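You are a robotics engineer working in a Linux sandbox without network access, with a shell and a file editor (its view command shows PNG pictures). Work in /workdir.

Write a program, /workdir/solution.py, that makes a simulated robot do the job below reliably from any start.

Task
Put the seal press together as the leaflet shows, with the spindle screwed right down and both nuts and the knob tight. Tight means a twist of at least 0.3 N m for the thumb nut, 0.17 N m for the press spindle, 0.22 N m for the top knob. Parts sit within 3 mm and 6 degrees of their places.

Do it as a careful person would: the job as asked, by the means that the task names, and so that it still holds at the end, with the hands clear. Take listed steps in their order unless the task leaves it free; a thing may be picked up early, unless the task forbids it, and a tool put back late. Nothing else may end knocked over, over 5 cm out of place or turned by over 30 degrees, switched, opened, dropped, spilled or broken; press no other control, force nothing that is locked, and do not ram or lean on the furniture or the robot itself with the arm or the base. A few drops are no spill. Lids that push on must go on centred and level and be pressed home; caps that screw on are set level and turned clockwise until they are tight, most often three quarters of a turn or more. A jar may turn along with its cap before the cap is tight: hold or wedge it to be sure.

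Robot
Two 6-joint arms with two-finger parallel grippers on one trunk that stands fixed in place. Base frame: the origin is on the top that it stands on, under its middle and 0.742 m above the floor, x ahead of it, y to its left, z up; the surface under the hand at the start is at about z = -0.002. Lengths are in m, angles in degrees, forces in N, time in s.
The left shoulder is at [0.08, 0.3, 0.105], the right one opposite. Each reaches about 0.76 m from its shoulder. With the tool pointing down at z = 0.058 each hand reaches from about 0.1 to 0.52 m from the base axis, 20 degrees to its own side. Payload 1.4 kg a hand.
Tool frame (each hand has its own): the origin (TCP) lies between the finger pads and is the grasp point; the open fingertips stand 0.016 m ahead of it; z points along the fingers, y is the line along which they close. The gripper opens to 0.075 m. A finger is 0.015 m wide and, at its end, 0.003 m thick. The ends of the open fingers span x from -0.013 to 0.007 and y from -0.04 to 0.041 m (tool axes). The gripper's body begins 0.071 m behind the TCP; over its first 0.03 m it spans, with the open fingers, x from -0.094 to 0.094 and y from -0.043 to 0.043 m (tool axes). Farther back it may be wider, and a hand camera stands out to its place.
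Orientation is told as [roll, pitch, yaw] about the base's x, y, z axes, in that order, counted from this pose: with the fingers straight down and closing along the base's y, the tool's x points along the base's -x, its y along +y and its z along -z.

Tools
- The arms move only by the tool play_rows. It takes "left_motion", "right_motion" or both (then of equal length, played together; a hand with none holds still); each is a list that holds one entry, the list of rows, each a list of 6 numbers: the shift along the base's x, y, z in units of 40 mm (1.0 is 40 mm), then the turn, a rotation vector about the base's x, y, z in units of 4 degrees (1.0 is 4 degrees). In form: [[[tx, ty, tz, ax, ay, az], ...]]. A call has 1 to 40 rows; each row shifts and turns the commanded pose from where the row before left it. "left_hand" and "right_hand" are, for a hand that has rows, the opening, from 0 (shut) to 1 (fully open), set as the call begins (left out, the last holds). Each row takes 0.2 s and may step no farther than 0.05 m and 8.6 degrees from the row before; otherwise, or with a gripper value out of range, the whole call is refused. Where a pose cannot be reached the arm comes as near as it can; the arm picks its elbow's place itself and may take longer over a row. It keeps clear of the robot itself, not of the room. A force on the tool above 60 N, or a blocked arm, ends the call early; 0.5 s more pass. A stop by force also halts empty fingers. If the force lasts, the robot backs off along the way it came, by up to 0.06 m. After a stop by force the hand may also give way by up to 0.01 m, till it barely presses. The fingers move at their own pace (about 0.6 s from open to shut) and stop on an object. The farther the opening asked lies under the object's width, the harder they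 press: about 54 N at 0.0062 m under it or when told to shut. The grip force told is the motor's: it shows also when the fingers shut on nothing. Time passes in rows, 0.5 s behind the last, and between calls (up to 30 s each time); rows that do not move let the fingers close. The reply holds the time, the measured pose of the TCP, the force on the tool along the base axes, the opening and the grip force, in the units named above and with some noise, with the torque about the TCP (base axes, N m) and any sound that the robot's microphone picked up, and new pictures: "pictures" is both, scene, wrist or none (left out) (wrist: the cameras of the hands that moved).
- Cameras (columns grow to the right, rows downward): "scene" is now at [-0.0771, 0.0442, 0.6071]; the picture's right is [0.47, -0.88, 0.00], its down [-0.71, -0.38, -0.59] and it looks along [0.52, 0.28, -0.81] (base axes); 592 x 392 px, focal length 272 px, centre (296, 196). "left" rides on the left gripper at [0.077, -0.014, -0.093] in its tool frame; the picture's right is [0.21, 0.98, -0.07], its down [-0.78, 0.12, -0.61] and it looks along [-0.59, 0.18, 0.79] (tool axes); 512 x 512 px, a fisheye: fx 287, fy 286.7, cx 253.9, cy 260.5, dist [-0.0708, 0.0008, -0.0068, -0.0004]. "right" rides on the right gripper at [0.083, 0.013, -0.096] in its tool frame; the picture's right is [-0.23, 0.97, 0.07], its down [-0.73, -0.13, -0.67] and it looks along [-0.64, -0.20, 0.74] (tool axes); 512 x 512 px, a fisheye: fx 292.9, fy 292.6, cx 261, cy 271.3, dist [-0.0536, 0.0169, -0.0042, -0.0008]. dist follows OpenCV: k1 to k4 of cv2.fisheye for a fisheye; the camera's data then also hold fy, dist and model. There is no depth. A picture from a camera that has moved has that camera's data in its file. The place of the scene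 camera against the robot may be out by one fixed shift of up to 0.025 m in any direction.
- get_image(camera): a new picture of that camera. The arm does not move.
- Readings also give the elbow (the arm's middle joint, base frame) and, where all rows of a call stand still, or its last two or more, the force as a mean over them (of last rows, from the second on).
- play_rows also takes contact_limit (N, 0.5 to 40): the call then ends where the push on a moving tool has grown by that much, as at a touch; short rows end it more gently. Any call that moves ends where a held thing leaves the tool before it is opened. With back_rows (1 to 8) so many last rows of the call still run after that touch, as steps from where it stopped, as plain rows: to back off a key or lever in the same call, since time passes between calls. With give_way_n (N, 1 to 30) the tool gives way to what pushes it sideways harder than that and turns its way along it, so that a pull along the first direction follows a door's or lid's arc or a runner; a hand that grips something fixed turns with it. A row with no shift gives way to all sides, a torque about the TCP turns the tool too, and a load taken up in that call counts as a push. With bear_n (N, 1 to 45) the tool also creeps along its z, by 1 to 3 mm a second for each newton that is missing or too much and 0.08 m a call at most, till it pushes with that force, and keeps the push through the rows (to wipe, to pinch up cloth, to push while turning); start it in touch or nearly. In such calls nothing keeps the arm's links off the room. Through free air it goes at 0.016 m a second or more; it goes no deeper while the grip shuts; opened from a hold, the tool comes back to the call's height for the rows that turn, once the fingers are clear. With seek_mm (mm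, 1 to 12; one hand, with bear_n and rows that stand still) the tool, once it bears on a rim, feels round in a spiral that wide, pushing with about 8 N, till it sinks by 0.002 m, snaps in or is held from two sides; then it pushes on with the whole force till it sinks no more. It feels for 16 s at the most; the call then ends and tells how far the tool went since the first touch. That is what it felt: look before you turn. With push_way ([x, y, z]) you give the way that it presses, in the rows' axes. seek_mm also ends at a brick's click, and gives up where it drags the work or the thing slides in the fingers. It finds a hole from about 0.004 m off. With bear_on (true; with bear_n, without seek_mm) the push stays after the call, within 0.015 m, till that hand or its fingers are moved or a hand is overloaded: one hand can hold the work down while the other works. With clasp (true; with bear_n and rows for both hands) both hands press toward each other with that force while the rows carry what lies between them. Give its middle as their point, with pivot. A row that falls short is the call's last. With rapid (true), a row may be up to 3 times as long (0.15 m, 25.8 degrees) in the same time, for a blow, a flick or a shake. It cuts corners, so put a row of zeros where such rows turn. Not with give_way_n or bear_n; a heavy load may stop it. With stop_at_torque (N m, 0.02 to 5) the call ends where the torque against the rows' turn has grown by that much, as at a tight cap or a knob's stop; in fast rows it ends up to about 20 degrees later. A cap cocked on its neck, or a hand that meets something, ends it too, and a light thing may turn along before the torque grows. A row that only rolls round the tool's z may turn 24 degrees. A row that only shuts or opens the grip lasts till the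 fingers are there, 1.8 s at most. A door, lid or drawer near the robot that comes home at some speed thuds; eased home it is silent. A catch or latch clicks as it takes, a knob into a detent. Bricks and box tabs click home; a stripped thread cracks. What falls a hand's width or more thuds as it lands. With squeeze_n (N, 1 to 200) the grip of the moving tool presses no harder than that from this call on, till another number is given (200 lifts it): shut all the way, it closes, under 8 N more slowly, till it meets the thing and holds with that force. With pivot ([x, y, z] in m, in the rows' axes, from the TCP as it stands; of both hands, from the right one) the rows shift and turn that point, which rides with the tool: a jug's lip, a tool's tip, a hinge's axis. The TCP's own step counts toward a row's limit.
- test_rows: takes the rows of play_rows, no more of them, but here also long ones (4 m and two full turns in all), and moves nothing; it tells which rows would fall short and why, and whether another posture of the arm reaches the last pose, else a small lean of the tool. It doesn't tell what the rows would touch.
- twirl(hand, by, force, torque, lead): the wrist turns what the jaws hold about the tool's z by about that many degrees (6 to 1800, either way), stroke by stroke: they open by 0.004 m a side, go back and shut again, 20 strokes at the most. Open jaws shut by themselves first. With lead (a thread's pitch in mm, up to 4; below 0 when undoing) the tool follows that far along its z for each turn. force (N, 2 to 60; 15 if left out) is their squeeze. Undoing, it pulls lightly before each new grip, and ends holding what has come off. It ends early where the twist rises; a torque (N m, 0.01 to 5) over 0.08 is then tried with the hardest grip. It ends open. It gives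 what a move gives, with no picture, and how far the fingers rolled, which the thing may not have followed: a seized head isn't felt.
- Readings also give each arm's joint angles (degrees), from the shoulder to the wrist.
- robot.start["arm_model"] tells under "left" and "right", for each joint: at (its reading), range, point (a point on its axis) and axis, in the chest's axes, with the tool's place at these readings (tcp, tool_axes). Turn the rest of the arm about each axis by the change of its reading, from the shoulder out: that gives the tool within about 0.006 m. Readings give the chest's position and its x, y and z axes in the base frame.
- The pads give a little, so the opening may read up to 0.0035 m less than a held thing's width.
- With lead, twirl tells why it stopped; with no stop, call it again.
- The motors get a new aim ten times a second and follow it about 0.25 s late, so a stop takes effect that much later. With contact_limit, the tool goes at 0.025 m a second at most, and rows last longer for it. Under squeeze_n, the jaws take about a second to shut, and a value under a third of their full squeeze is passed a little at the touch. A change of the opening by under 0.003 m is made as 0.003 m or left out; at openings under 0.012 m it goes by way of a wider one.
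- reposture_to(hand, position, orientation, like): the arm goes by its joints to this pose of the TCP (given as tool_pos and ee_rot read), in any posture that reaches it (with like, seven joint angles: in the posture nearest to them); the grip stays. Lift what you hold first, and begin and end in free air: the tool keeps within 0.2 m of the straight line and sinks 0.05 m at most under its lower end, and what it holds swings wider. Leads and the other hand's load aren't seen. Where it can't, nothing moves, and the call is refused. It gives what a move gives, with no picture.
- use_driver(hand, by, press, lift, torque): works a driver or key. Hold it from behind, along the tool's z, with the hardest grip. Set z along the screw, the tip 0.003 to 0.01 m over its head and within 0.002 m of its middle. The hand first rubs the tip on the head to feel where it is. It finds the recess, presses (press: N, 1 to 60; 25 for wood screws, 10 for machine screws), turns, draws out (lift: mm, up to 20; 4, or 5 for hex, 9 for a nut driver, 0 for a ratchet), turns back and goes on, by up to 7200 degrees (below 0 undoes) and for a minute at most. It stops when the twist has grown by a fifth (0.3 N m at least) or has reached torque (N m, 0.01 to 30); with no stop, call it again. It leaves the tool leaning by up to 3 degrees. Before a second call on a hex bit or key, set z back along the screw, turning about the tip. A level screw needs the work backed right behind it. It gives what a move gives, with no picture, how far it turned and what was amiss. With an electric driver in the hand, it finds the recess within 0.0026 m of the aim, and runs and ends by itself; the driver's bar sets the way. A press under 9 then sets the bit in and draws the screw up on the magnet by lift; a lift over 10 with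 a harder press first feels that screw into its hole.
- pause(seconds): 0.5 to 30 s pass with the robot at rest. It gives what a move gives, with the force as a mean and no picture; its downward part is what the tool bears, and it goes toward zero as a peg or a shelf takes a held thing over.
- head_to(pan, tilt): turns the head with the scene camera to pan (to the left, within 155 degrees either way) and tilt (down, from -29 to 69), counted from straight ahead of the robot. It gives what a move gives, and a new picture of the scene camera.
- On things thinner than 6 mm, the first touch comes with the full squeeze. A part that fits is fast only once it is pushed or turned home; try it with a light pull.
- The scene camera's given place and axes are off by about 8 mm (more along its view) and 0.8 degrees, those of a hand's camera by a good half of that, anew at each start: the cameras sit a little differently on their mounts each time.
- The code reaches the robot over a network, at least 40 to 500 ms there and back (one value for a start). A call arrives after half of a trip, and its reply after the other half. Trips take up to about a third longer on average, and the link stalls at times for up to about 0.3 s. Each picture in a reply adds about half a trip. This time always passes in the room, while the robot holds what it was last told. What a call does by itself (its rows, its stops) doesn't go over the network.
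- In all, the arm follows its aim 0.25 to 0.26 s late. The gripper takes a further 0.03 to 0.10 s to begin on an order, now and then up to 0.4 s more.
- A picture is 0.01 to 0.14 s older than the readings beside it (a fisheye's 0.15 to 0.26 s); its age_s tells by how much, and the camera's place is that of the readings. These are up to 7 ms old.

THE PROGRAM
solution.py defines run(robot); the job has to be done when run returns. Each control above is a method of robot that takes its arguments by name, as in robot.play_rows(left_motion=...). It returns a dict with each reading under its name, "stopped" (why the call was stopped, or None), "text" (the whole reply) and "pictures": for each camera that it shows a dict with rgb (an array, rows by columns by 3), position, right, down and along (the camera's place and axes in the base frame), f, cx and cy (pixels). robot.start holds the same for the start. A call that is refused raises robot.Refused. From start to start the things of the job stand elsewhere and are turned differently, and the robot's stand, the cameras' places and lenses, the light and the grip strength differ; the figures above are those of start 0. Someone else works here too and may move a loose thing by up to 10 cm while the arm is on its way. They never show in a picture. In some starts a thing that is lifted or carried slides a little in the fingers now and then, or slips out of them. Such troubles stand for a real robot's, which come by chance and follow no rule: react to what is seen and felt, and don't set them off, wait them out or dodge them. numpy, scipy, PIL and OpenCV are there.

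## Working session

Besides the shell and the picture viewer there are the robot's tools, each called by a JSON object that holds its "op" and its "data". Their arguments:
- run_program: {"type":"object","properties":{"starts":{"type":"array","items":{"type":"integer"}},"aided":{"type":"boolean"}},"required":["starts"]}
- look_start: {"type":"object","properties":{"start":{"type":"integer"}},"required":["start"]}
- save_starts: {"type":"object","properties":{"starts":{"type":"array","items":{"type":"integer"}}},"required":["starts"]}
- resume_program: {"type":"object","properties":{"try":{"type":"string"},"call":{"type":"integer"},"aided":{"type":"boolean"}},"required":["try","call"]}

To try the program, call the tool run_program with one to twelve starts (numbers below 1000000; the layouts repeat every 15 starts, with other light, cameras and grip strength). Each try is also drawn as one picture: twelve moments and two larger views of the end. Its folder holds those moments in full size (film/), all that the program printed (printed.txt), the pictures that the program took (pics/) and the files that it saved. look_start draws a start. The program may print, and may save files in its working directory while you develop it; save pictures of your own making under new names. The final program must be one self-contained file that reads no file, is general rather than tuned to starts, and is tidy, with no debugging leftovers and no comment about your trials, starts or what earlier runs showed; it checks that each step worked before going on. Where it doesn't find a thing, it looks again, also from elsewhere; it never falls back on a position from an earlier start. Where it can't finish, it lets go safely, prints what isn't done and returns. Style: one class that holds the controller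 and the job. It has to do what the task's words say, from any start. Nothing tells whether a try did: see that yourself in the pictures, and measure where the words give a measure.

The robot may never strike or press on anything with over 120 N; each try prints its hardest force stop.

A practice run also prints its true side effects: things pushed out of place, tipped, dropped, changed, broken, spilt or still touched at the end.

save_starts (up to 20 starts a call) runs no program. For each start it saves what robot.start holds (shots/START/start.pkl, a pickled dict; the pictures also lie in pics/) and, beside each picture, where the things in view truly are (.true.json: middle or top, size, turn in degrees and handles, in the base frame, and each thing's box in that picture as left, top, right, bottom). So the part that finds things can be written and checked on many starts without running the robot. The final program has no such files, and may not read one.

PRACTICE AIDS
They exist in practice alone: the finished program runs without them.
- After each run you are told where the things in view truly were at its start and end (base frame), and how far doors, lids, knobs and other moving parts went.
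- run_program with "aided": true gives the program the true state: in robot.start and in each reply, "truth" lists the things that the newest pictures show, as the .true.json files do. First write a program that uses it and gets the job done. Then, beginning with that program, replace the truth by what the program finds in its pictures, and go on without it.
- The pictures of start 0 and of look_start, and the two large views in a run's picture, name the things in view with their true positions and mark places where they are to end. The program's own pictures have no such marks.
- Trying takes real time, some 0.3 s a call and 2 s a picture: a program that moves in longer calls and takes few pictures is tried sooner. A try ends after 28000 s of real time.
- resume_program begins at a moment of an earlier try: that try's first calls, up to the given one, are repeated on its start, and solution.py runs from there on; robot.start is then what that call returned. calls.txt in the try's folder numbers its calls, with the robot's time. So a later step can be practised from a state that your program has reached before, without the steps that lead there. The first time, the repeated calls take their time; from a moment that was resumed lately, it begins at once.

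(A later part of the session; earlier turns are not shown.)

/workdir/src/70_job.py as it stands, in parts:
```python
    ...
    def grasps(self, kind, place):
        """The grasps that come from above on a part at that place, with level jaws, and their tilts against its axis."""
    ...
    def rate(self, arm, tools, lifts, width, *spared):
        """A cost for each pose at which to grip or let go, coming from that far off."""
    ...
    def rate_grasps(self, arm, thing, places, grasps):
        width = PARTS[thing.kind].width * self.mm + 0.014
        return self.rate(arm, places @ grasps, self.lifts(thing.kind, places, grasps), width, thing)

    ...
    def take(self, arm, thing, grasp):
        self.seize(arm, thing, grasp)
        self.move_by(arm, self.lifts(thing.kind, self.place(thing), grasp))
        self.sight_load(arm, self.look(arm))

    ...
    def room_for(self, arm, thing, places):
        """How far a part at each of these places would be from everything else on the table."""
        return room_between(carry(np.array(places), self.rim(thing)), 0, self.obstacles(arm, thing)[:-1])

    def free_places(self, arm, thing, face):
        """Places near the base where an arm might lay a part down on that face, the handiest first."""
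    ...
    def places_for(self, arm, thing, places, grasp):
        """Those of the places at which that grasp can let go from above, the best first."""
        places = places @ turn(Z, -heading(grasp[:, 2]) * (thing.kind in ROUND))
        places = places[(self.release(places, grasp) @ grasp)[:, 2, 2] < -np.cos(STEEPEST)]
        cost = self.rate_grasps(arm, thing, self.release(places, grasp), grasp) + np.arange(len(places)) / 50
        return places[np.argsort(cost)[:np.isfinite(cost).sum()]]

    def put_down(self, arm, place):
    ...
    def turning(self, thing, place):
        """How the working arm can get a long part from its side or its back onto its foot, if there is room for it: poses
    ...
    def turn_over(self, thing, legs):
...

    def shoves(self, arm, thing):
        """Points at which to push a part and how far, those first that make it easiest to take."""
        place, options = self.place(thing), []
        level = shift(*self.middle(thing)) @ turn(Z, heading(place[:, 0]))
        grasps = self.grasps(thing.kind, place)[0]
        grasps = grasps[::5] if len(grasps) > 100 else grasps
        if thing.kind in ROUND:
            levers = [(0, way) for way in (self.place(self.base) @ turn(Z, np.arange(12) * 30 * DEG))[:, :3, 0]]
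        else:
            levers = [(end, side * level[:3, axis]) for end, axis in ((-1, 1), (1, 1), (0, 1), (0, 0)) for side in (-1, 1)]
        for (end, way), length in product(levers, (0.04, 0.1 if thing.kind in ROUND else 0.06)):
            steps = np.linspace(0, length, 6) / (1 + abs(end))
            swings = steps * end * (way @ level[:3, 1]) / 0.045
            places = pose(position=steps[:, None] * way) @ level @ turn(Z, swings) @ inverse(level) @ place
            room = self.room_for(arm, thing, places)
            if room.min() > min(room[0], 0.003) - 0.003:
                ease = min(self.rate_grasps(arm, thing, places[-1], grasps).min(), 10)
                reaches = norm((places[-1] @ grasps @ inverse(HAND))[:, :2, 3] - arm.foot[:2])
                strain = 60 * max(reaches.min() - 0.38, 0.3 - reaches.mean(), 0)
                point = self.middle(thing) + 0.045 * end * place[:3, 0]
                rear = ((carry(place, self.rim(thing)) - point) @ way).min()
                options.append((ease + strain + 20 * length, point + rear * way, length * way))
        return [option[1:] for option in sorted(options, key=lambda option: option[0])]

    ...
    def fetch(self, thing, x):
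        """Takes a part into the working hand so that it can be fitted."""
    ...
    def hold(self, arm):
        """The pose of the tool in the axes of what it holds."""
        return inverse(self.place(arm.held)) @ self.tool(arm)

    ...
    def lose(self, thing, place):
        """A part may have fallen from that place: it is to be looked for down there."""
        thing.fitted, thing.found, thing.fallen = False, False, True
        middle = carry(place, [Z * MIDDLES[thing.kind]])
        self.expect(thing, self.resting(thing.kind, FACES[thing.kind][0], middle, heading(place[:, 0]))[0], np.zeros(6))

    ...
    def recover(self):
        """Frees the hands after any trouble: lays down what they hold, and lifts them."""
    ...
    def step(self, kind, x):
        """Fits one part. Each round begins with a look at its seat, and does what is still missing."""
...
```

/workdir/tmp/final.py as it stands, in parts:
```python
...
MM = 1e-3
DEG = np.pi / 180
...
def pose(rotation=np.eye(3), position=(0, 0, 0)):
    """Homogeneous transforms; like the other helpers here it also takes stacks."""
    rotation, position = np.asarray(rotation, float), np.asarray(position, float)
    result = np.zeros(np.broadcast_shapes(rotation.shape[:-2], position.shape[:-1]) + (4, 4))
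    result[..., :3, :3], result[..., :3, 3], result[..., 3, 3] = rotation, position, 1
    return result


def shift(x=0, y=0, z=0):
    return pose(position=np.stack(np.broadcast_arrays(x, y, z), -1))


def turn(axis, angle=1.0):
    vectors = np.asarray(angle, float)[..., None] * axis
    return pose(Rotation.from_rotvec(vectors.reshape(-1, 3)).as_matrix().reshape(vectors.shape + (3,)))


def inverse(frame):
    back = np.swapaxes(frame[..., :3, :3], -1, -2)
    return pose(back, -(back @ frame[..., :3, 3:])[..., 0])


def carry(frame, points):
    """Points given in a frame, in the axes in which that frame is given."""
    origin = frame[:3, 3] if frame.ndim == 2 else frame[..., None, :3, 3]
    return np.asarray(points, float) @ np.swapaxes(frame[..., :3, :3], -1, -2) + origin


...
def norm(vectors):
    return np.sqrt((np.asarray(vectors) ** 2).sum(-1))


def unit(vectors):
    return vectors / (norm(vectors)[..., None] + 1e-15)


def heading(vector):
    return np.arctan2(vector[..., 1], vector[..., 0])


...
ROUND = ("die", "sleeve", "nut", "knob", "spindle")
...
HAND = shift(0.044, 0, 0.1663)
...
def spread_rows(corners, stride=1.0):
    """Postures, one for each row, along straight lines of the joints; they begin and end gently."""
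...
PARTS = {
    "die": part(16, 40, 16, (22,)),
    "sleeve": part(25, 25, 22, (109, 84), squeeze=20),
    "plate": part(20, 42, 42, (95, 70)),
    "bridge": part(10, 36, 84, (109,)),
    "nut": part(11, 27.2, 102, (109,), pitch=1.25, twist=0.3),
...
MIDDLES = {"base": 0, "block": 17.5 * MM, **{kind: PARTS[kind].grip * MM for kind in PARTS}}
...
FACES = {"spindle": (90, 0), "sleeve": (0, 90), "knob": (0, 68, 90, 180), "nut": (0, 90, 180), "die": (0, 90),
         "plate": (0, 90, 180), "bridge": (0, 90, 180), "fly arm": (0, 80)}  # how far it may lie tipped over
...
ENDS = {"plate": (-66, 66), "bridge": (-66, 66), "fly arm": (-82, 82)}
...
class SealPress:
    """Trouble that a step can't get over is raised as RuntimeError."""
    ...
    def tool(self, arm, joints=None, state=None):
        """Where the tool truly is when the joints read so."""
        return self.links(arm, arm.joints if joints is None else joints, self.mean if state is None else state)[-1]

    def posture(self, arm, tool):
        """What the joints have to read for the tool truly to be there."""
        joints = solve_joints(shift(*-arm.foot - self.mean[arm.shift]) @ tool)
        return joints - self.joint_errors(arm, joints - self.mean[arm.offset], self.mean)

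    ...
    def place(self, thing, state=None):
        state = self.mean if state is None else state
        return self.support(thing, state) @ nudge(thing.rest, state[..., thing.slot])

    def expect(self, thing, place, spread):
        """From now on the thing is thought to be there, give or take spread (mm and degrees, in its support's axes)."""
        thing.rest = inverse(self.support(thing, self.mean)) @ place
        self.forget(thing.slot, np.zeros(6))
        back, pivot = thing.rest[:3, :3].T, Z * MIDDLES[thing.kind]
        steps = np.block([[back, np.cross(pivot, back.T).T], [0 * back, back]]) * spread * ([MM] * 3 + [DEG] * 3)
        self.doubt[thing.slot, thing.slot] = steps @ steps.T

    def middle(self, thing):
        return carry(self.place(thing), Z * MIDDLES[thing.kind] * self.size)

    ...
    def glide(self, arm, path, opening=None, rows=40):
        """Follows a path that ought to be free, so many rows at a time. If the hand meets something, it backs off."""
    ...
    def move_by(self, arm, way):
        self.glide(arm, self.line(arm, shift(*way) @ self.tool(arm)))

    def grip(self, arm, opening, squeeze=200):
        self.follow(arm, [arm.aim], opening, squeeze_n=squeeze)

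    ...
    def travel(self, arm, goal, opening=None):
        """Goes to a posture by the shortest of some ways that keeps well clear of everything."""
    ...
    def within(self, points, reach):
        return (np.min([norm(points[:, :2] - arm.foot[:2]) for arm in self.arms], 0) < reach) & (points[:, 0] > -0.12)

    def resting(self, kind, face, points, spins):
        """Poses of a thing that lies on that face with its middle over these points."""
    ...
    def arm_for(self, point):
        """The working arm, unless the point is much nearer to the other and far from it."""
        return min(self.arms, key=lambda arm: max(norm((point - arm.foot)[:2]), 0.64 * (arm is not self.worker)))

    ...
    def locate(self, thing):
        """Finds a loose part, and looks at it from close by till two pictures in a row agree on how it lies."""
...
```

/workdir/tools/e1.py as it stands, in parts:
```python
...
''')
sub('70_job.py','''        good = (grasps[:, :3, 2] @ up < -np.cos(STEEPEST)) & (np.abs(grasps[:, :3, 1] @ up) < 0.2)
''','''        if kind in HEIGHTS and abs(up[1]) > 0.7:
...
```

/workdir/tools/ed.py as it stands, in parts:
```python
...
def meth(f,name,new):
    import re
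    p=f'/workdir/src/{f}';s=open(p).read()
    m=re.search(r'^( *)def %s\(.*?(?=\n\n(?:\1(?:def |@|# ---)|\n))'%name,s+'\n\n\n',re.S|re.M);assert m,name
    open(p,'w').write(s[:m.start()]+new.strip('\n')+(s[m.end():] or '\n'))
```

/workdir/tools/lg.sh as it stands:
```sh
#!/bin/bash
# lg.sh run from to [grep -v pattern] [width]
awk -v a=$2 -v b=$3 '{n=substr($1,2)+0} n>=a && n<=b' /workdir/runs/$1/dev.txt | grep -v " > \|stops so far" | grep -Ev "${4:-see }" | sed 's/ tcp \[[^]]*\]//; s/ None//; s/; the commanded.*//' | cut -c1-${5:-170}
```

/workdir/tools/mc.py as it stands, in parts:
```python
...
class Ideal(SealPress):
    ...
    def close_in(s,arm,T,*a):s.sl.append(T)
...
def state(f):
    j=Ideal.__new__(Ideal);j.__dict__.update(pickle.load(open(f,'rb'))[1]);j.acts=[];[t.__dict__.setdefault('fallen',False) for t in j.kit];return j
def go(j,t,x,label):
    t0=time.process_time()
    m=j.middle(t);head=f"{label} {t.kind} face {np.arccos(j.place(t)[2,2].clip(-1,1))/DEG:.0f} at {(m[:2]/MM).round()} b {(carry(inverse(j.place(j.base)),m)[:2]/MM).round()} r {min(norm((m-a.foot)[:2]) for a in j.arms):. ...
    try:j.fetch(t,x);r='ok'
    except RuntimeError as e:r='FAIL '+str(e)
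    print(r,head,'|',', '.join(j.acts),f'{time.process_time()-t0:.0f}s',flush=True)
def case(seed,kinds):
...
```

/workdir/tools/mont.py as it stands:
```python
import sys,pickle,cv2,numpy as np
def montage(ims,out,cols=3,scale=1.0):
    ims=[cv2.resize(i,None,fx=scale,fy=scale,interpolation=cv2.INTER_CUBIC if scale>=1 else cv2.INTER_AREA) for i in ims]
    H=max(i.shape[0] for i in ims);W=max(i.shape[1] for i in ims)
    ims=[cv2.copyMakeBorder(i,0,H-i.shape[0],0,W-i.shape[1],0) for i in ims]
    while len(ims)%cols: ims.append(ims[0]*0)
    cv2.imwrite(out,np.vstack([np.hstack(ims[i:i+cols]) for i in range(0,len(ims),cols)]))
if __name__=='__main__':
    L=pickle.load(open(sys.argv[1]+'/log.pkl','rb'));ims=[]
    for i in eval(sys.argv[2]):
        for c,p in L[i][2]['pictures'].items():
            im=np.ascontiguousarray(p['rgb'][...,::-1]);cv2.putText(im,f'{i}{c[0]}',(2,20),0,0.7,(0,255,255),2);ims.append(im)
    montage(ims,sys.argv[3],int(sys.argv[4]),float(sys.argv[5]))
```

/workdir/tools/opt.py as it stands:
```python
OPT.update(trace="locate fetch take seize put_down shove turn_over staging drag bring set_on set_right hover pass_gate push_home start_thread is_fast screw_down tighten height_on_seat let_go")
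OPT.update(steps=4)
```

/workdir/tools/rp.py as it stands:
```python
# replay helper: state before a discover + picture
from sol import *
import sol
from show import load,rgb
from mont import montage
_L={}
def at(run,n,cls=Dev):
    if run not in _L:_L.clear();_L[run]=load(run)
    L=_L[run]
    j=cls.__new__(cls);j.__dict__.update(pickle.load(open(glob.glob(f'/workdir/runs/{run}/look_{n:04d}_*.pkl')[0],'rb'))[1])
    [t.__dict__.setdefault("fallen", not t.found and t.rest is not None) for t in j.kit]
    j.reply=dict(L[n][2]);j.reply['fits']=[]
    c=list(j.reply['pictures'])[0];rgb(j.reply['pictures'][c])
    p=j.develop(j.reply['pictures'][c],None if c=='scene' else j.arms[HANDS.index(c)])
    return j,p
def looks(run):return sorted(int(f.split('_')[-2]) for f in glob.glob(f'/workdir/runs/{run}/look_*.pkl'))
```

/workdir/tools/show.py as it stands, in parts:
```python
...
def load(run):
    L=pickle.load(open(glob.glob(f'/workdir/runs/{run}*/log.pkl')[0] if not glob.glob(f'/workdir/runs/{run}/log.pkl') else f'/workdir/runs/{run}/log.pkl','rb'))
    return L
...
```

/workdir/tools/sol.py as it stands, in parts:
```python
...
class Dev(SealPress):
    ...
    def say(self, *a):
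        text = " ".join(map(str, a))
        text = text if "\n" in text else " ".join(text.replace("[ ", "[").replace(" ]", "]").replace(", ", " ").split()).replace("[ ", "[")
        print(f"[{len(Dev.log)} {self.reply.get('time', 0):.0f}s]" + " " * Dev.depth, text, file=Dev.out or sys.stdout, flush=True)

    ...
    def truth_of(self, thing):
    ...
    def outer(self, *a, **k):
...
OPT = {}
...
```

```bash
cd /workdir/tools && cp opt.py opt_base.py && sed -i '/steps=4/d' opt_base.py && cat >> opt.py <<'E'
def _exp(j):
    arm = j.worker
    def attempt(f):
        try: f()
        except RuntimeError as e:
            print("T", e); j.recover()
    def side(t):
        j.fetch(t, 0)
        g = j.hold(arm)
        for p in j.places_for(arm, t, j.free_places(arm, t, 0), g):
            for s in (1, -1):
                edge = shift(y=-s * PARTS[t.kind].width / 2 * j.mm)
                tools = shift(z=0.012) @ p @ edge @ turn(X, s * np.linspace(0, 68 * DEG, 6)) @ inverse(edge) @ g
                if np.isfinite(j.rate(arm, tools, 0.005 * Z, arm.width + 0.004, t)).all():
                    j.travel(arm, j.posture(arm, shift(z=.02) @ tools[0]))
                    j.glide(arm, spread_rows([arm.aim, *j.posture(arm, tools)], 0.3), rows=3)
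                    j.grip(arm, arm.width + 0.016)
                    place, arm.held = j.place(t), None
                    j.move_by(arm, -0.04 * j.tool(arm)[:3, 2])
                    j.lose(t, place)
                    j.say("LAID", j.truth_of(t))
                    return
        j.say("no place to lay"); j.recover()
    b = j.kit[1]
    def flip():
        j.fetch(b, 0)
        for p in j.places_for(arm, b, j.free_places(arm, b, 0), j.hold(arm)):
            m = shift(z=MIDDLES["bridge"])
            if j.turning(b, p @ m @ turn(X, np.pi) @ inverse(m)):
                j.put_down(arm, p); j.locate(b)
                j.turn_over(b, j.turning(b, j.place(b) @ m @ turn(X, np.pi) @ inverse(m)))
                j.say("LAID", j.truth_of(b)); return
    attempt(flip)
    attempt(lambda: side(b))
    attempt(lambda: j.step("bridge", 0))
    f = j.kit[2]
    attempt(lambda: side(f))
    attempt(lambda: j.fetch(f, 0))
OPT.update(experiment=_exp, steps=99)
E
```

```text
(no output)
```

{"op": "resume_program", "data": {"try": "022_start42", "call": 321, "aided": true}}

```text
start 42: the program ran to its end; ended at 1123 s after 356 calls; force stops 0; side effects: none; picture: runs/023_start42/film.png
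truly, at the start (base frame, m): counter die middle [0.521, -0.504, 0.005], turned 30.0 degrees; spring sleeve middle [0.174, 0.084, 0.013], turned -28.0 degrees; die plate middle [0.448, -0.115, 0.013], turned -54.0 degrees; press bridge middle [0.165, -0.096, 0.007], turned -152.0 degrees; fly arm middle [0.738, -0.32, 0.01], turned -104.0 degrees; thumb nut middle [0.258, -0.364, 0.004], turned 70.0 degrees; thumb nut middle [0.07, 0.048, 0.004], turned -2.0 degrees; press spindle middle [0.514, -0.43, 0.012], turned -81.0 degrees; top knob middle [0.256, 0.004, 0.01], turned 149.0 degrees; spindle block middle [0.533, -0.35, 0.014], turned -73.0 degrees; leaflet middle [0.587, -0.007, 0.133], turned -54.0 degrees
truly, at the end (base frame, m): spring sleeve middle [0.316, -0.163, 0.035], turned 167.0 degrees; die plate middle [0.355, -0.211, 0.055], turned -51.0 degrees; press bridge middle [0.355, -0.209, 0.09], turned 129.0 degrees; fly arm middle [0.714, -0.339, 0.01], turned 167.0 degrees; thumb nut middle [0.258, -0.364, 0.004], turned 70.0 degrees; thumb nut middle [0.055, 0.043, 0.004], turned 5.0 degrees; press spindle middle [0.514, -0.43, 0.012], turned -81.0 degrees; top knob middle [0.256, 0.004, 0.01], turned 149.0 degrees; spindle block middle [0.533, -0.35, 0.014], turned -73.0 degrees; leaflet middle [0.588, -0.007, 0.133], turned -54.0 degrees
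T the right arm stopped in row 5 (right hand): the held thing left the tool; the commanded pose is now the measured one
T the fly arm can't be taken
T the fly arm can't be taken
```

```bash
cd /workdir/tools && ./lg.sh 023_start42 0 400 "see |fingers|hover|gate|off \[|table \[|locate|seize|let_go" 200 | sed 's/ w [0-9.]* F \[[^]]*\] M \[[^]]*\]//; s/ chi [0-9]*//; s/ col [0-9.]* len [0-9]*//' | cut -c1-135 | head -90
```

```text
[0 503s] resumed /workdir/runs/022_start42/mark_0130_bridge.pkl 0.0002645751311064404
[2 507s]   FOUND bridge True face 0 sc 0.92 [168. -97. 10.] err [3.1 -1. 4.3] true [0.165 -0.096 0.007] yaw -152.0 tilt 0
[13 522s]  < take part [213.3 73.5 37.5] tilt [-1. 0.5] yaw -100.5 [0.168 -0.094 0.041] yaw -152.0 tilt 1
[13 522s] < fetch part [213.3 73.5 37.5] tilt [-1. 0.5] yaw -100.5 [0.168 -0.094 0.041] yaw -152.0 tilt 1
[14 525s]  STOPPED play_rows stopped in row 5 (right hand): the held thing left the tool
[14 525s] !!! TROUBLE the right arm stopped in row 5 (right hand): the held thing left the tool
[20 531s] === MARK recovered cpu 4 wall 27
[22 533s]   FOUND bridge True face 0 sc 0.93 [180. -82. 11.] err [2.4 -1.3 5.2] true [0.178 -0.081 0.007] yaw -148.0 tilt 0
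[24 544s]   FOUND bridge True face 0 sc 0.93 [181. -82. 10.] err [3. -0.7 4.5] true [0.178 -0.081 0.007] yaw -148.0 tilt 0
[35 568s]  < take part [218. 54.3 37.1] tilt [-0.6 0.5] yaw -97.4 [0.18 -0.078 0.04] yaw -148.0 tilt 1
[35 568s] < fetch part [218. 54.3 37.1] tilt [-0.6 0.5] yaw -97.4 [0.18 -0.078 0.04] yaw -148.0 tilt 1
[50 588s] TEXT ["right hand out of reach approached as far as the arm can: row 3 (row 3: the arm would meet the robot's body; short by 
[50 588s] LAID err [-23.7 3.3 2.9] true [0.189 0.032 0.007] yaw -90.0 tilt 0
[50 588s] === MARK bridge cpu 22 wall 100
[50 588s] < height_on_seat [0.189 0.032 0.007] yaw -90.0 tilt 0
[52 594s]   FOUND bridge True face 0 sc 0.93 [191. 32. 12.] err [2.2 0.1 5.9] true [0.189 0.032 0.007] yaw -90.0 tilt 0
[52 594s]   FOUND nut True face 0 sc 0.98 [55. 44. 10.] err [-0.3 0.8 3.2] true [0.055 0.043 0.004] yaw 5.0 tilt 0
[54 607s]   FOUND bridge True face 0 sc 0.86 [192. 32. 12.] err [2.8 -0.1 6.1] true [0.189 0.032 0.007] yaw -90.0 tilt 0
[65 628s]  < take part [301.9 -26.3 38.1] tilt [-1.3 0.2] yaw -39.4 [0.189 0.036 0.038] yaw -90.0 tilt 0
[65 628s] < fetch part [301.9 -26.3 38.1] tilt [-1.3 0.2] yaw -39.4 [0.189 0.036 0.038] yaw -90.0 tilt 0
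[67 636s] < bring [0. 0. 82.7] part [-2.9 5.8 120.8] tilt [1. -1.] yaw 179.5 [0.352 -0.216 0.126] yaw 129.0 tilt 1
[83 651s]  < push_home part [2.2 0.5 83.1] tilt [-0.7 0.] yaw 179.7 [0.355 -0.209 0.09] yaw 129.0 tilt 1
[85 654s] < set_on [0.355 -0.209 0.09] yaw 129.0 tilt 0
[87 658s] < height_on_seat -0.0001 [0.355 -0.209 0.09] yaw 129.0 tilt 0
[89 663s]   FOUND fly arm True face 0 sc 0.96 [744. -317. 8.] err [6.5 2.7 2.8] true [0.738 -0.32 0.01] yaw -104.0 tilt 0
[89 663s]  < staging [0.738 -0.32 0.01] yaw -104.0 tilt 0
[89 663s]  < drag False [0.738 -0.32 0.01] yaw -104.0 tilt 0
[103 687s]  < shove [0.699 -0.31 0.01] yaw -138.0 tilt 0
[105 692s]   FOUND fly arm True face 0 sc 0.96 [702. -309. 8.] err [2.6 0.9 3.] true [0.699 -0.31 0.01] yaw -138.0 tilt 0
[107 697s]   FOUND fly arm True face 0 sc 0.98 [705. -310. 8.] err [5.9 0.3 2.5] true [0.699 -0.31 0.01] yaw -138.0 tilt 0
[107 697s]  < staging [0.699 -0.31 0.01] yaw -138.0 tilt 0
[107 697s]  < drag False [0.699 -0.31 0.01] yaw -138.0 tilt 0
[124 721s]  < shove [0.69 -0.294 0.01] yaw 175.0 tilt 0
[126 724s]   FOUND fly arm True face 0 sc 0.94 [695. -293. 8.] err [5.5 1.4 2.6] true [0.69 -0.294 0.01] yaw 175.0 tilt 0
[126 724s]  < staging [0.69 -0.294 0.01] yaw 175.0 tilt 0
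[126 724s]  < drag False [0.69 -0.294 0.01] yaw 175.0 tilt 0
[138 742s]  < shove [0.695 -0.333 0.01] yaw -163.0 tilt 0
[140 747s]   FOUND fly arm True face 0 sc 0.97 [700. -332. 8.] err [5. 1.1 3.] true [0.695 -0.333 0.01] yaw -163.0 tilt 0
[140 747s]  < staging [0.695 -0.333 0.01] yaw -163.0 tilt 0
[140 747s]  < drag False [0.695 -0.333 0.01] yaw -163.0 tilt 0
[154 768s]  < shove [0.693 -0.316 0.01] yaw 167.0 tilt 0
[156 773s]   FOUND fly arm True face 0 sc 0.89 [700. -315. 8.] err [6.9 1.2 2.3] true [0.693 -0.316 0.01] yaw 167.0 tilt 0
[156 773s]  < staging [0.693 -0.316 0.01] yaw 167.0 tilt 0
[156 773s]  < drag False [0.693 -0.316 0.01] yaw 167.0 tilt 0
[169 794s]  < shove [0.696 -0.357 0.01] yaw -171.0 tilt 0
[171 799s]   FOUND fly arm True face 0 sc 0.97 [702. -356. 8.] err [5.7 1.3 3.1] true [0.696 -0.357 0.01] yaw -171.0 tilt 0
[173 804s]   FOUND fly arm True face 0 sc 0.98 [702. -357. 9.] err [5.8 0.4 3.8] true [0.696 -0.357 0.01] yaw -171.0 tilt 0
[173 804s]  < staging [0.696 -0.357 0.01] yaw -171.0 tilt 0
[173 804s]  < drag False [0.696 -0.357 0.01] yaw -171.0 tilt 0
[187 827s]  < shove [0.696 -0.32 0.01] yaw 169.0 tilt 0
[189 834s]   FOUND fly arm True face 0 sc 0.90 [703. -318. 8.] err [6.9 1.6 2.6] true [0.696 -0.32 0.01] yaw 169.0 tilt 0
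[189 834s]  < staging [0.696 -0.32 0.01] yaw 169.0 tilt 0
[189 834s]  < drag False [0.696 -0.32 0.01] yaw 169.0 tilt 0
[202 854s]  < shove [0.696 -0.36 0.01] yaw -172.0 tilt 0
[204 859s]   FOUND fly arm True face 0 sc 0.96 [703. -358. 8.] err [6.7 1.5 3.2] true [0.696 -0.36 0.01] yaw -172.0 tilt 0
[206 864s]   FOUND fly arm True face 0 sc 0.98 [703. -359. 9.] err [6.5 0.8 4.1] true [0.696 -0.36 0.01] yaw -172.0 tilt 0
[206 864s]  < staging [0.696 -0.36 0.01] yaw -172.0 tilt 0
[206 864s]  < drag False [0.696 -0.36 0.01] yaw -172.0 tilt 0
[219 885s]  < shove [0.698 -0.321 0.01] yaw 168.0 tilt 0
[219 885s] !!! TROUBLE the fly arm can't be taken @ attempt><lambda>>side>fetch
[224 890s] === MARK recovered cpu 77 wall 398
[226 896s]   FOUND fly arm True face 0 sc 0.90 [705. -320. 8.] err [6.7 1. 2.9] true [0.698 -0.321 0.01] yaw 168.0 tilt 0
[226 896s]  < staging [0.698 -0.321 0.01] yaw 168.0 tilt 0
[226 896s]  < drag False [0.698 -0.321 0.01] yaw 168.0 tilt 0
[239 916s]  < shove [0.698 -0.363 0.01] yaw -172.0 tilt 0
[241 921s]   FOUND fly arm True face 0 sc 0.96 [705. -361. 9.] err [6.6 2. 3.5] true [0.698 -0.363 0.01] yaw -172.0 tilt 0
[243 926s]   FOUND fly arm True face 0 sc 0.98 [705. -362. 10.] err [6.7 1.1 4.2] true [0.698 -0.363 0.01] yaw -172.0 tilt 0
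[243 926s]  < staging [0.698 -0.363 0.01] yaw -172.0 tilt 0
[243 926s]  < drag False [0.698 -0.363 0.01] yaw -172.0 tilt 0
[257 948s]  < shove [0.699 -0.325 0.01] yaw 170.0 tilt 0
[259 954s]   FOUND fly arm True face 0 sc 0.91 [706. -324. 8.] err [6.8 1.2 3.] true [0.699 -0.325 0.01] yaw 170.0 tilt 0
[259 954s]  < staging [0.699 -0.325 0.01] yaw 170.0 tilt 0
[259 954s]  < drag False [0.699 -0.325 0.01] yaw 170.0 tilt 0
[272 974s]  < shove [0.698 -0.367 0.01] yaw 179.0 tilt 0
[274 979s]   FOUND fly arm True face 0 sc 0.97 [704. -366. 9.] err [6.1 1. 3.5] true [0.698 -0.367 0.01] yaw 179.0 tilt 0
[276 984s]   FOUND fly arm True face 0 sc 0.97 [704. -367. 9.] err [6.4 0.5 3.9] true [0.698 -0.367 0.01] yaw 179.0 tilt 0
[276 984s]  < staging [0.698 -0.367 0.01] yaw 179.0 tilt 0
[276 984s]  < drag False [0.698 -0.367 0.01] yaw 179.0 tilt 0
[289 1006s]  < shove [0.703 -0.33 0.01] yaw 166.0 tilt 0
[291 1012s]   FOUND fly arm True face 0 sc 0.91 [710. -329. 9.] err [7. 0.9 3.3] true [0.703 -0.33 0.01] yaw 166.0 tilt 0
[291 1012s]  < staging [0.703 -0.33 0.01] yaw 166.0 tilt 0
[291 1012s]  < drag False [0.703 -0.33 0.01] yaw 166.0 tilt 0
[306 1034s]  < shove [0.702 -0.373 0.01] yaw 176.0 tilt 0
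[308 1040s]   FOUND fly arm True face 0 sc 0.97 [709. -372. 9.] err [6.9 1.4 3.7] true [0.702 -0.373 0.01] yaw 176.0 tilt 0
[310 1044s]   FOUND fly arm True face 0 sc 0.98 [709. -372. 9.] err [7.1 0.7 4.2] true [0.702 -0.373 0.01] yaw 176.0 tilt 0
[310 1044s]  < staging [0.702 -0.373 0.01] yaw 176.0 tilt 0
[310 1044s]  < drag False [0.702 -0.373 0.01] yaw 176.0 tilt 0
[323 1066s]  < shove [0.709 -0.335 0.01] yaw 166.0 tilt 0
[325 1071s]   FOUND fly arm True face 0 sc 0.90 [716. -333. 9.] err [7.5 1.7 3.2] true [0.709 -0.335 0.01] yaw 166.0 tilt 0
[325 1071s]  < staging [0.709 -0.335 0.01] yaw 166.0 tilt 0
```

```bash
cd /workdir/tools && cp opt.py opt_exp.py && cp opt_base.py opt.py && cat > t1.py <<'E'
from rp import *
j=SealPress.__new__(SealPress);j.__dict__.update(pickle.load(open('/workdir/runs/023_start42/mark_0224_recovered.pkl','rb'))[1])
t=j.kit[2];arm=j.worker
for o in j.things: print(o.kind,(j.middle(o)/MM).round(),round(heading(j.place(o)[:,0])/DEG))
place=j.resting('fly arm',0,np.array([[.705,-.32,0]]),168*DEG)[0];j.expect(t,place,np.zeros(6))
tools = np.vstack([shift(z=0.003) @ place @ shift(end * j.mm) @ j.grasps(t.kind, place)[0] for end in ENDS[t.kind]])
way = (arm.foot - j.middle(t)) * [1, 1, 0]
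pull, opening = 0.06 * unit(way), PARTS[t.kind].width * j.mm + 0.02
print(j.rate(arm, tools, 0.04 * Z, opening, t).min(), j.rate(arm, tools, pull, opening, t).min(), j.room_for(arm, t, [shift(*pull) @ place]))
E
python3 t1.py; cat mc.sh; sed -n 1,200p mc.py | cut -c1-220
```

```text
base [ 360. -210.   -2.] 130
bridge [ 360. -210.   91.] -51
fly arm [ 703. -359.    9.] 8
plate [ 361. -211.   59.] -51
block [ 540. -349.   16.] 107
die [ 361. -209.   30.] 39
sleeve [ 399. -258.   45.] -80
sleeve [ 321. -163.   45.] 24
knob [259.   4.  16.] -6
nut [55. 43. 10.] 2
nut [ 264. -365.    8.] 10
spindle [ 515. -432.   14.] 53
0.16049549239263902 inf [0.]
export OMP_NUM_THREADS=1 OPENBLAS_NUM_THREADS=1; (timeout 500 python3 mc.py 0 $1 "$2" > ../tmp/mc0.txt 2>&1 &  timeout 500 python3 mc.py 1000 $1 "$2" > ../tmp/mc1.txt 2>&1; wait); cat ../tmp/mc[01].txt | cut -c1-4 | sort | uniq -c; cat ../tmp/mc[01].txt | grep -v "^ok" | tr -s ' ' | cut -c10-${3:-200} | head -${4:-12}
# Monte-Carlo test of the fetch planner with ideal actions:  mc.py seed count [kinds]
from sol import *
import copy
class Done(Exception):pass
class Ideal(SealPress):
    def locate(s,t):pass
    def train(s,a):pass
    def sight_all(s,*a):pass
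    def view(s,*a,**k):pass
    def take(s,arm,t,g):s.acts.append(f"take {arm.hand[0]} {np.arccos(-(s.place(t)@g)[2,2].clip(-1,1))/DEG:.0f}/{np.arccos(-g[2,2].clip(-1,1))/DEG:.0f}");s.t=t
    def put_down(s,arm,goal):s.expect(s.t,goal,np.ones(6));s.acts.append(f"put {(s.middle(s.t)[:2]/MM).round()}")
    def travel(s,*a):pass
    def move_by(s,*a):pass
    def close_in(s,arm,T,*a):s.sl.append(T)
    def turn_over(s,t,legs):
        s.acts.append(f"turn {len(legs[0])}");s.expect(t,s.resting(t.kind,0,s.middle(t)[None],heading(s.place(t)[:,0]))[0],np.ones(6))
    def grip(s,*a):pass
    def drag(s,t):
        s.sl=[]
        if super().drag(t):s.expect(t,shift(*(s.sl[1]-s.sl[0])[:3,3])@s.place(t),np.ones(6));s.acts.append('drag');return True
    def shoves(s,arm,t):
        for o in super().shoves(arm,t):s.o=o;yield o
    def shove(s,t):
        s.sl=[];super().shove(t);point,push=s.o;p=s.place(t)
        end=0 if t.kind in ROUND or abs(unit(push)@p[:3,0])>.5 else round((point-s.middle(t))@p[:3,0]/.045)
        st=norm(push)/(1+abs(end));s.expect(t,shift(*st*unit(push))@p@turn(Z,st*end*(unit(push)@p[:3,1])/.045),np.ones(6))
        s.acts.append(f"shove {(push[:2]/MM).round()} e{end} tilt {np.arccos(-s.sl[0][2,2])/DEG:.0f} {'fork' if abs(s.sl[0][:3,1]@unit(push))<.4 else 'flat'}")
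def state(f):
    j=Ideal.__new__(Ideal);j.__dict__.update(pickle.load(open(f,'rb'))[1]);j.acts=[];[t.__dict__.setdefault('fallen',False) for t in j.kit];return j
def go(j,t,x,label):
    t0=time.process_time()
    m=j.middle(t);head=f"{label} {t.kind} face {np.arccos(j.place(t)[2,2].clip(-1,1))/DEG:.0f} at {(m[:2]/MM).round()} b {(carry(inverse(j.place(j.base)),m)[:2]/MM).round()} r {min(norm((m-a.foot)[:2]) for a in j.arms):.
    try:j.fetch(t,x);r='ok'
    except RuntimeError as e:r='FAIL '+str(e)
    print(r,head,'|',', '.join(j.acts),f'{time.process_time()-t0:.0f}s',flush=True)
def case(seed,kinds):
    R=np.random.default_rng(seed)
    kind=R.choice(kinds);f=R.choice(sorted(glob.glob(f'../runs/018_start*/mark_*_{kind.replace(" ","")}.pkl')));j=state(f)
    kind,x=STEPS[len(j.done)];t=[t for t in j.kit if t.kind==kind and not t.fitted][0]
    face=90 if kind=='spindle' else R.choice(FACES[kind][1:] if os.environ.get('ODD') else [0,0,*FACES[kind]])
    while True:
        near=R.random()<.5
        p=carry(j.place(j.base),[R.uniform(-1,1)*(.16 if near else .45),R.uniform(-1,1)*(.09 if near else .21),0])
        P=j.resting(kind,face,p[None],R.uniform(0,7))[0]
        rim=np.vstack([q.points[::4] for q in SHAPES[kind]])*j.size
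        if j.within(p[None],.69)[0] and p[0]>.06 and (np.abs(carry(inverse(j.place(j.base)),p)[:2])>[.12,.05]).any() and room_between(carry(P,rim)[None],0,j.obstacles(j.worker,t)[:-1])[0]>.001:break
    j.expect(t,P,np.ones(6));return j,t,x,f"#{seed} {f.split('/')[2][-2:]}"
if __name__=='__main__':
    if sys.argv[1].endswith('pkl'):
        for f in sys.argv[1:]:
            j=state(f);kind,x=STEPS[len(j.done)]
            for t in j.kit:
                if t.kind==kind and not t.fitted:j.acts=[];go(j,t,x,f[-30:])
    else:
        for seed in range(int(sys.argv[1]),int(sys.argv[1])+int(sys.argv[2])):go(*case(seed,sys.argv[3].split(',') if len(sys.argv)>3 and sys.argv[3] else list(PARTS)))
```

```bash
cd /workdir/tools && python3 - <<'E'
from ed import *
meth('70_job.py','drag','''    def slides(self, arm, thing, moves):
        """Those of the moves (a shift and a swing) for which there is room on the table, each with its number and its
        course. Those come first that leave the part easiest to take."""
        place, centre, shares, options = self.place(thing), shift(*self.middle(thing)), np.linspace(0, 1, 6), []
        grasps = self.grasps(thing.kind, place)[0]
        grasps = grasps[::5] if len(grasps) > 100 else grasps
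        for index, (way, swing) in enumerate(moves):
            course = pose(position=np.outer(shares, way)) @ centre @ turn(Z, shares * swing) @ inverse(centre)
            places = course @ place
            room = self.room_for(arm, thing, places)
            if room.min() > min(room[0], 0.003) - 0.003:
                ease = min(self.rate_grasps(arm, thing, places[-1], grasps).min(), 10)
                reaches = norm((places[-1] @ grasps @ inverse(HAND))[:, :2, 3] - arm.foot[:2])
                strain = 60 * max(reaches.min() - 0.38, 0.3 - reaches.mean(), 0)
                options.append((ease + strain + 20 * norm(way) + 0.9 * abs(swing), index, course))
        return [option[1:] for option in sorted(options)]

    def compass(self):
        return (self.place(self.base) @ turn(Z, np.arange(12) * 30 * DEG))[:, :3, 0]

    def drag(self, thing):
        """Draws a long part by one of its ends to a better place, and tells whether that could be done."""
        arm, place = self.arm_for(self.middle(thing)), self.place(thing)
        tools = np.vstack([place @ shift(end * self.mm) @ self.grasps(thing.kind, place)[0] for end in ENDS[thing.kind]])
        tools, opening = shift(z=0.003) @ tools, PARTS[thing.kind].width * self.mm + 0.02
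        moves = [(length * way, swing) for way, length, swing in product(self.compass(), (0.04, 0.1), (0, -0.6, 0.6))]
        for index, course in self.slides(arm, thing, [(0 * X, 0), *moves]):
            if index == 0:
                break
            cost = sum(self.rate(arm, motion @ tools, 0.04 * Z, opening, thing) for motion in course[[0, 3, 5]])
            if np.isfinite(cost).any():
                first, *onward = course @ tools[(cost + 8 * tools[:, 2, 2]).argmin()]
                self.travel(arm, self.posture(arm, shift(z=0.04) @ first), opening)
                self.close_in(arm, first)
                self.grip(arm, 0, 30)
                for tool in onward:
                    self.close_in(arm, tool)
                self.grip(arm, opening)
                self.move_by(arm, 0.04 * Z)
                self.expect(thing, course[-1] @ place, (6, 6, 1, 1, 1, 6))
                return True
        return False
''')
meth('70_job.py','shoves','''    def shoves(self, arm, thing):
        """Points at which to push a part and how far, the best first."""
        place = self.place(thing)
        level = turn(Z, heading(place[:, 0]))[:3]
        if thing.kind in ROUND:
            pushes = [(0, length * way) for way, length in product(self.compass(), (0.04, 0.1))]
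        else:
            pushes = [(end, length * level[:, axis]) for end, axis in ((-1, 1), (1, 1), (0, 1), (0, 0))
                      for length in (-0.06, -0.04, 0.04, 0.06)]
        for index, _ in self.slides(arm, thing, [(push / (1 + abs(end)), end * push @ level[:, 1] / 0.09) for end, push in pushes]):
            end, push = pushes[index]
            point = self.middle(thing) + 0.045 * end * place[:3, 0]
            yield point + ((carry(place, self.rim(thing)) - point) @ unit(push)).min() * unit(push), push
''')
import re
s=open('mc.py').read()
s=s.replace("if super().drag(t):s.expect(t,shift(*(s.sl[1]-s.sl[0])[:3,3])@s.place(t),np.ones(6));s.acts.append('drag');return True","if super().drag(t):s.acts.append(f'drag {(s.middle(t)[:2]/MM).round()}');return True")
s=s.replace("glob.glob(f'../runs/018_start*","glob.glob(f'../runs/01[89]_start*")
s=s.replace("""        rim=np.vstack""","""        if os.environ.get('MOVED'):
            if t.rest is None:return case(seed+100000,kinds)
            p=j.middle(t)+(turn(Z,R.uniform(0,7))[:3,0])*R.choice([0,.06,.08,.1,.1]);P=j.resting(kind,FACES[kind][0],p[None],heading(j.place(t)[:,0])+R.uniform(-.5,.5))[0]
        rim=np.vstack""").replace("j.within(p[None],.69)","j.within(p[None],.76 if os.environ.get('MOVED') else .69)")
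open('mc.py','w').write(s)
E
cd .. && ./build.sh && cd tools && cat > t1.py <<'E'
from mc import *
for p,a in (((.705,-.32),168),((.744,-.317),-104),((.79,-.317),-104),((.82,-.3),-100)):
    j=state('/workdir/runs/023_start42/mark_0224_recovered.pkl');t=j.kit[2]
    j.expect(t,j.resting('fly arm',0,np.array([[*p,0]]),a*DEG)[0],np.zeros(6));go(j,t,0,'')
E
python3 t1.py | tr -s ' ' | cut -c1-330; MOVED=1 ./mc.sh 60 "fly arm,plate,bridge" 260 10
```

```text
ok fly arm face 0 at [ 705. -320.] b [-304. -196.] r 0.65 | drag [ 668. -306.], take r 37/38 2s
ok fly arm face 0 at [ 744. -317.] b [-327. -228.] r 0.68 | shove [-58. 15.] e1 tilt 55 flat, shove [-37. 47.] e1 tilt 45 fork, drag [ 659. -272.], take r 38/38 6s
FAIL the fly arm is out of reach fly arm face 0 at [ 790. -317.] b [-356. -264.] r 0.73 | shove [10. 39.] e0 tilt 55 fork 4s
FAIL the fly arm is out of reach fly arm face 0 at [ 820. -300.] b [-362. -298.] r 0.76 | 2s
      2 FAIL
    118 ok #
plate is out of reach #28 46 plate face 0 at [ 782. -309.] b [-388. -168.] r 0.72 | shove [16. 37.] e0 tilt 55 fork, shove [16. 37.] e0 tilt 55 fork, shove [16. 37.] e0 tilt 55 fork 4s
bridge is out of reach #1042 39 bridge face 0 at [772. 299.] b [ 366. -252.] r 0.71 | shove [ 3. -40.] e0 tilt 55 fork 2s
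```

{"op": "resume_program", "data": {"try": "019_start45", "call": 795, "aided": true}}

```text
start 45: the program ran to its end; ended at 1868 s after 256 calls; force stops 7, the hardest at 74 N; side effects: none; picture: runs/024_start45/film.png
truly, at the start (base frame, m): counter die middle [0.233, 0.085, 0.006], turned -48.0 degrees; spring sleeve middle [0.654, 0.193, 0.014], turned -17.0 degrees; spring sleeve middle [0.098, -0.004, 0.014], turned 104.0 degrees; die plate middle [0.244, 0.224, 0.014], turned 58.0 degrees; press bridge middle [0.612, 0.515, 0.008], turned 173.0 degrees; fly arm middle [0.314, -0.038, 0.01], turned -122.0 degrees; thumb nut middle [0.473, 0.364, 0.005], turned 141.0 degrees; thumb nut middle [0.06, 0.137, 0.005], turned 29.0 degrees; press spindle middle [0.186, 0.02, 0.034], turned -139.0 degrees; top knob middle [0.415, 0.289, 0.011], turned 62.0 degrees; spindle block middle [0.186, 0.02, 0.014], turned -150.0 degrees; leaflet middle [0.685, 0.015, 0.139], turned -132.0 degrees
truly, at the end (base frame, m): counter die middle [0.37, 0.166, 0.021], turned -45.0 degrees; spring sleeve middle [0.33, 0.125, 0.034], turned -64.0 degrees; spring sleeve middle [0.412, 0.206, 0.034], turned 167.0 degrees; die plate middle [0.37, 0.165, 0.052], turned 45.0 degrees; press bridge middle [0.37, 0.165, 0.086], turned -136.0 degrees; fly arm middle [0.37, 0.165, 0.128], turned -93.0 degrees; thumb nut middle [0.33, 0.126, 0.1], turned 173.0 degrees; thumb nut middle [0.412, 0.206, 0.1], turned 122.0 degrees; press spindle middle [0.37, 0.165, 0.1], turned -98.0 degrees; top knob middle [0.37, 0.165, 0.138], turned 122.0 degrees; spindle block middle [0.187, 0.018, 0.014], turned -151.0 degrees
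Trouble: the knob does not catch its thread.
Trouble: the knob sits badly in the fingers.
The seal press is put together.
```

```bash
cd /workdir/tools && cat > sl.sh <<'E'
#!/bin/bash
# short log: sl.sh run from to [extra exclude] [width]
./lg.sh $1 $2 $3 "see |fingers|hover|gate|off \[|table \[|< locate|seize|let_go|< fetch${4:+|$4}" 260 | sed 's/ w [0-9.]* F \[[^]]*\] M \[[^]]*\]//; s/ chi [0-9]*//; s/ col [0-9.]* len [0-9]*//; s/ cpu .*//' | tr -s ' ' | cut -c1-${5:-135}
E
chmod +x sl.sh; ./sl.sh 024_start45 0 400 | head -60; echo 'OPT.update(steps=4)' >> opt.py
```

```text
[0 1438s] resumed /workdir/runs/019_start45/mark_0795_recovered.pkl 0.0003464101615137894
[0 1438s] === MARK knob
[0 1438s] < height_on_seat [0.417 0.288 0.011] yaw 89.0 tilt 68
[2 1440s] FOUND knob True face 68 sc 0.78 [418. 290. 13.] err [-1.1 0. 0.9] true [0.417 0.288 0.011] yaw 89.0 tilt 68
[2 1440s] < staging [0.417 0.288 0.011] yaw 89.0 tilt 68
[15 1464s] < shove [0.387 0.32 0.011] yaw 3.0 tilt 70
[17 1469s] FOUND knob True face 68 sc 0.83 [389. 321. 13.] err [-0.4 0.1 0.9] true [0.387 0.32 0.011] yaw 3.0 tilt 70
[19 1476s] FOUND knob True face 68 sc 0.87 [389. 322. 13.] err [-0.9 0.3 1.] true [0.387 0.32 0.011] yaw 3.0 tilt 70
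[30 1494s] < take part [118.4 111.5 47.1] tilt [50.7 -15.9] yaw -18.1 [0.389 0.32 0.046] yaw 4.0 tilt 70
[32 1500s] < bring [-0.3 0.1 125.5] part [-2.7 -0.7 155.3] tilt [0.6 0.1] yaw -7.7 [0.369 0.163 0.155] yaw 28.0 tilt 3
[50 1522s] < is_fast False part [-1.2 0.1 154.4] tilt [-0.2 0.4] yaw -8.0 [0.37 0.165 0.154] yaw 28.0 tilt 1
[67 1540s] < is_fast False part [-0.7 -0.2 156.4] tilt [-0.3 0.7] yaw -7.7 [0.37 0.165 0.155] yaw 30.0 tilt 1
[81 1555s] < is_fast False part [0.1 0.8 154.7] tilt [-0. 0.2] yaw -7.8 [0.37 0.166 0.154] yaw 30.0 tilt 0
[98 1574s] < is_fast False part [-0.4 -1. 153.4] tilt [-0.1 0.3] yaw -8.0 [0.371 0.166 0.152] yaw 31.0 tilt 0
[114 1591s] < is_fast False part [1.1 1.4 154.9] tilt [-0. 0.3] yaw -7.5 [0.37 0.167 0.154] yaw 33.0 tilt 1
[115 1592s] !!! TROUBLE the knob does not catch its thread @ step>set_on>start_thread
[127 1612s] < put_down
[127 1612s] === MARK recovered
[127 1612s] < height_on_seat [0.271 0.046 0.011] yaw -61.0 tilt 0
[129 1616s] FOUND knob True face 0 sc 0.98 [270. 47. 15.] err [-1.3 0.7 0.8] true [0.271 0.046 0.011] yaw -61.0 tilt 0
[140 1634s] < take part [-168.1 -11.8 39.4] tilt [-0.1 0.] yaw -45.7 [0.267 0.05 0.046] yaw -61.0 tilt 0
[142 1641s] < bring [-0.4 0.1 125.5] part [-1. 1.6 155.1] tilt [0.5 -0.3] yaw 36.9 [0.369 0.166 0.154] yaw 22.0 tilt 0
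[157 1664s] < put_down
[157 1664s] === MARK recovered
[157 1664s] < height_on_seat [0.273 0.04 0.011] yaw -74.0 tilt 0
[159 1667s] FOUND knob True face 0 sc 0.96 [272. 41. 15.] err [-1.1 0.5 0.9] true [0.273 0.04 0.011] yaw -74.0 tilt 0
[170 1685s] < take part [-170.9 -15.1 38.6] tilt [0.3 -0.3] yaw -47.1 [0.268 0.045 0.045] yaw -74.0 tilt 0
[172 1692s] < bring [-0.4 0.2 125.5] part [-1.4 -0.5 154.8] tilt [0.6 -0.1] yaw 37.4 [0.371 0.165 0.153] yaw 10.0 tilt 0
[186 1713s] < is_fast True part [-0.4 0.4 143.4] tilt [0.1 0.] yaw -92.8 [0.37 0.165 0.142] yaw -120.0 tilt 0
[186 1713s] < start_thread part [-0.4 0.4 143.4] tilt [0.1 0.] yaw -92.8 [0.37 0.165 0.142] yaw -120.0 tilt 0
[188 1716s] < set_on [0.37 0.165 0.142] yaw -120.0 tilt 0
[194 1729s] < height_on_seat 0.0045 [0.37 0.165 0.142] yaw -120.0 tilt 0
[242 1851s] STOPPED play_rows stopped in row 5 (left hand): the torque grew by the amount asked
[252 1861s] < tighten (-0.0873,True) [0.37 0.165 0.138] yaw 122.0 tilt 0
[253 1863s] < screw_down [0.37 0.165 0.138] yaw 122.0 tilt 0
[255 1865s] < height_on_seat 0.0010 [0.37 0.165 0.138] yaw 122.0 tilt 0
[256 1868s] === MARK end
```

{"op": "resume_program", "data": {"try": "019_start43", "call": 171, "aided": true}}

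```text
start 43: the program ran to its end; ended at 382 s after 66 calls; force stops 0; side effects: none; picture: runs/025_start43/film.png
truly, at the start (base frame, m): counter die middle [0.11, 0.085, 0.006], turned -139.0 degrees; spring sleeve middle [0.07, -0.089, 0.014], turned 166.0 degrees; spring sleeve middle [0.486, -0.433, 0.014], turned 65.0 degrees; die plate middle [0.497, -0.27, 0.014], turned -88.0 degrees; press bridge middle [0.316, 0.217, 0.008], turned -145.0 degrees; fly arm middle [0.421, -0.078, 0.011], turned 57.0 degrees; thumb nut middle [0.262, -0.279, 0.005], turned -168.0 degrees; thumb nut middle [0.33, -0.388, 0.005], turned -103.0 degrees; press spindle middle [0.411, -0.215, 0.013], turned 3.0 degrees; top knob middle [0.204, -0.08, 0.011], turned -142.0 degrees; spindle block middle [0.348, -0.308, 0.015], turned 36.0 degrees; leaflet middle [0.654, -0.142, 0.133], turned -85.0 degrees
truly, at the end (base frame, m): counter die middle [0.297, -0.118, 0.022], turned 157.0 degrees; spring sleeve middle [0.303, -0.18, 0.036], turned 97.0 degrees; spring sleeve middle [0.292, -0.056, 0.036], turned 130.0 degrees; die plate middle [0.297, -0.118, 0.056], turned -85.0 degrees; press bridge middle [0.316, 0.217, 0.008], turned -145.0 degrees; fly arm middle [0.411, -0.059, 0.011], turned 50.0 degrees; thumb nut middle [0.262, -0.279, 0.005], turned -168.0 degrees; thumb nut middle [0.33, -0.388, 0.005], turned -103.0 degrees; press spindle middle [0.411, -0.203, 0.013], turned 94.0 degrees; top knob middle [0.204, -0.08, 0.011], turned -142.0 degrees; spindle block middle [0.348, -0.308, 0.015], turned 36.0 degrees; leaflet middle [0.654, -0.142, 0.133], turned -85.0 degrees
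Traceback (most recent call last):
  File "solution.py", line 1990, in run
    job.work()
    ~~~~~~~~^^
  File "solution.py", line 1786, in work
    self.step(*step)
    ~~~~~~~~~^^^^^^^
  File "solution.py", line 1914, in step
    raise KeyboardInterrupt
KeyboardInterrupt
```

```bash
cd /workdir/tools && cp opt_base.py opt.py; ./sl.sh 025_start43 0 600 | head -60
```

```text
[0 262s] resumed /workdir/runs/019_start43/mark_0171_recovered.pkl 0.00024494897427829084
[0 262s] === MARK plate
[0 262s] < height_on_seat [0.403 -0.141 0.02] yaw -82.0 tilt 17
[2 265s] FOUND plate True face 0 sc 0.90 [406. -141. 22.] err [3.7 -0. -0.8] true [0.403 -0.141 0.02] yaw -82.0 tilt 17
[2 265s] not found ['fly arm' 'spindle']
[4 280s] not found ['fly arm' 'plate' 'spindle']
[4 280s] < staging [0.403 -0.141 0.02] yaw -82.0 tilt 17
[18 310s] < drag True [0.409 -0.108 0.014] yaw -81.0 tilt 0
[20 314s] FOUND plate True face 0 sc 0.97 [412. -108. 17.] err [3.2 0.2 -0.4] true [0.409 -0.108 0.014] yaw -81.0 tilt 0
[20 314s] FOUND spindle True face 90 sc 0.73 [421. -203. 12.] err [2.8 0. -0.6] true [0.411 -0.203 0.013] yaw 94.0 tilt 90
[20 314s] not found ['fly arm']
[31 342s] < take part [2.6 -110.5 32.2] tilt [-0.1 -0.8] yaw 4.2 [0.409 -0.106 0.045] yaw -81.0 tilt 1
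[33 345s] < bring [0. 0. 41.9] part [0.7 -0.2 108.2] tilt [-0.3 0.2] yaw -0.2 [0.298 -0.117 0.122] yaw -85.0 tilt 0
[62 376s] < push_home part [-0.7 0.2 41.9] tilt [-0. 0.4] yaw -0.1 [0.297 -0.118 0.056] yaw -85.0 tilt 0
[64 379s] < set_on [0.297 -0.118 0.056] yaw -85.0 tilt 0
[66 382s] < height_on_seat -0.0013 [0.297 -0.118 0.056] yaw -85.0 tilt 0
[66 382s] === MARK bridge
[66 382s] Traceback (most recent call last):
 File "solution.py", line 1990, in run
 job.work()
 ~~~~~~~~^^
 File "solution.py", line 1786, in work
 self.step(*step)
 ~~~~~~~~~^^^^^^^
 File "solution.py", line 1914, in step
 raise KeyboardInterrupt
KeyboardInterrupt

[66 382s] === MARK end
```

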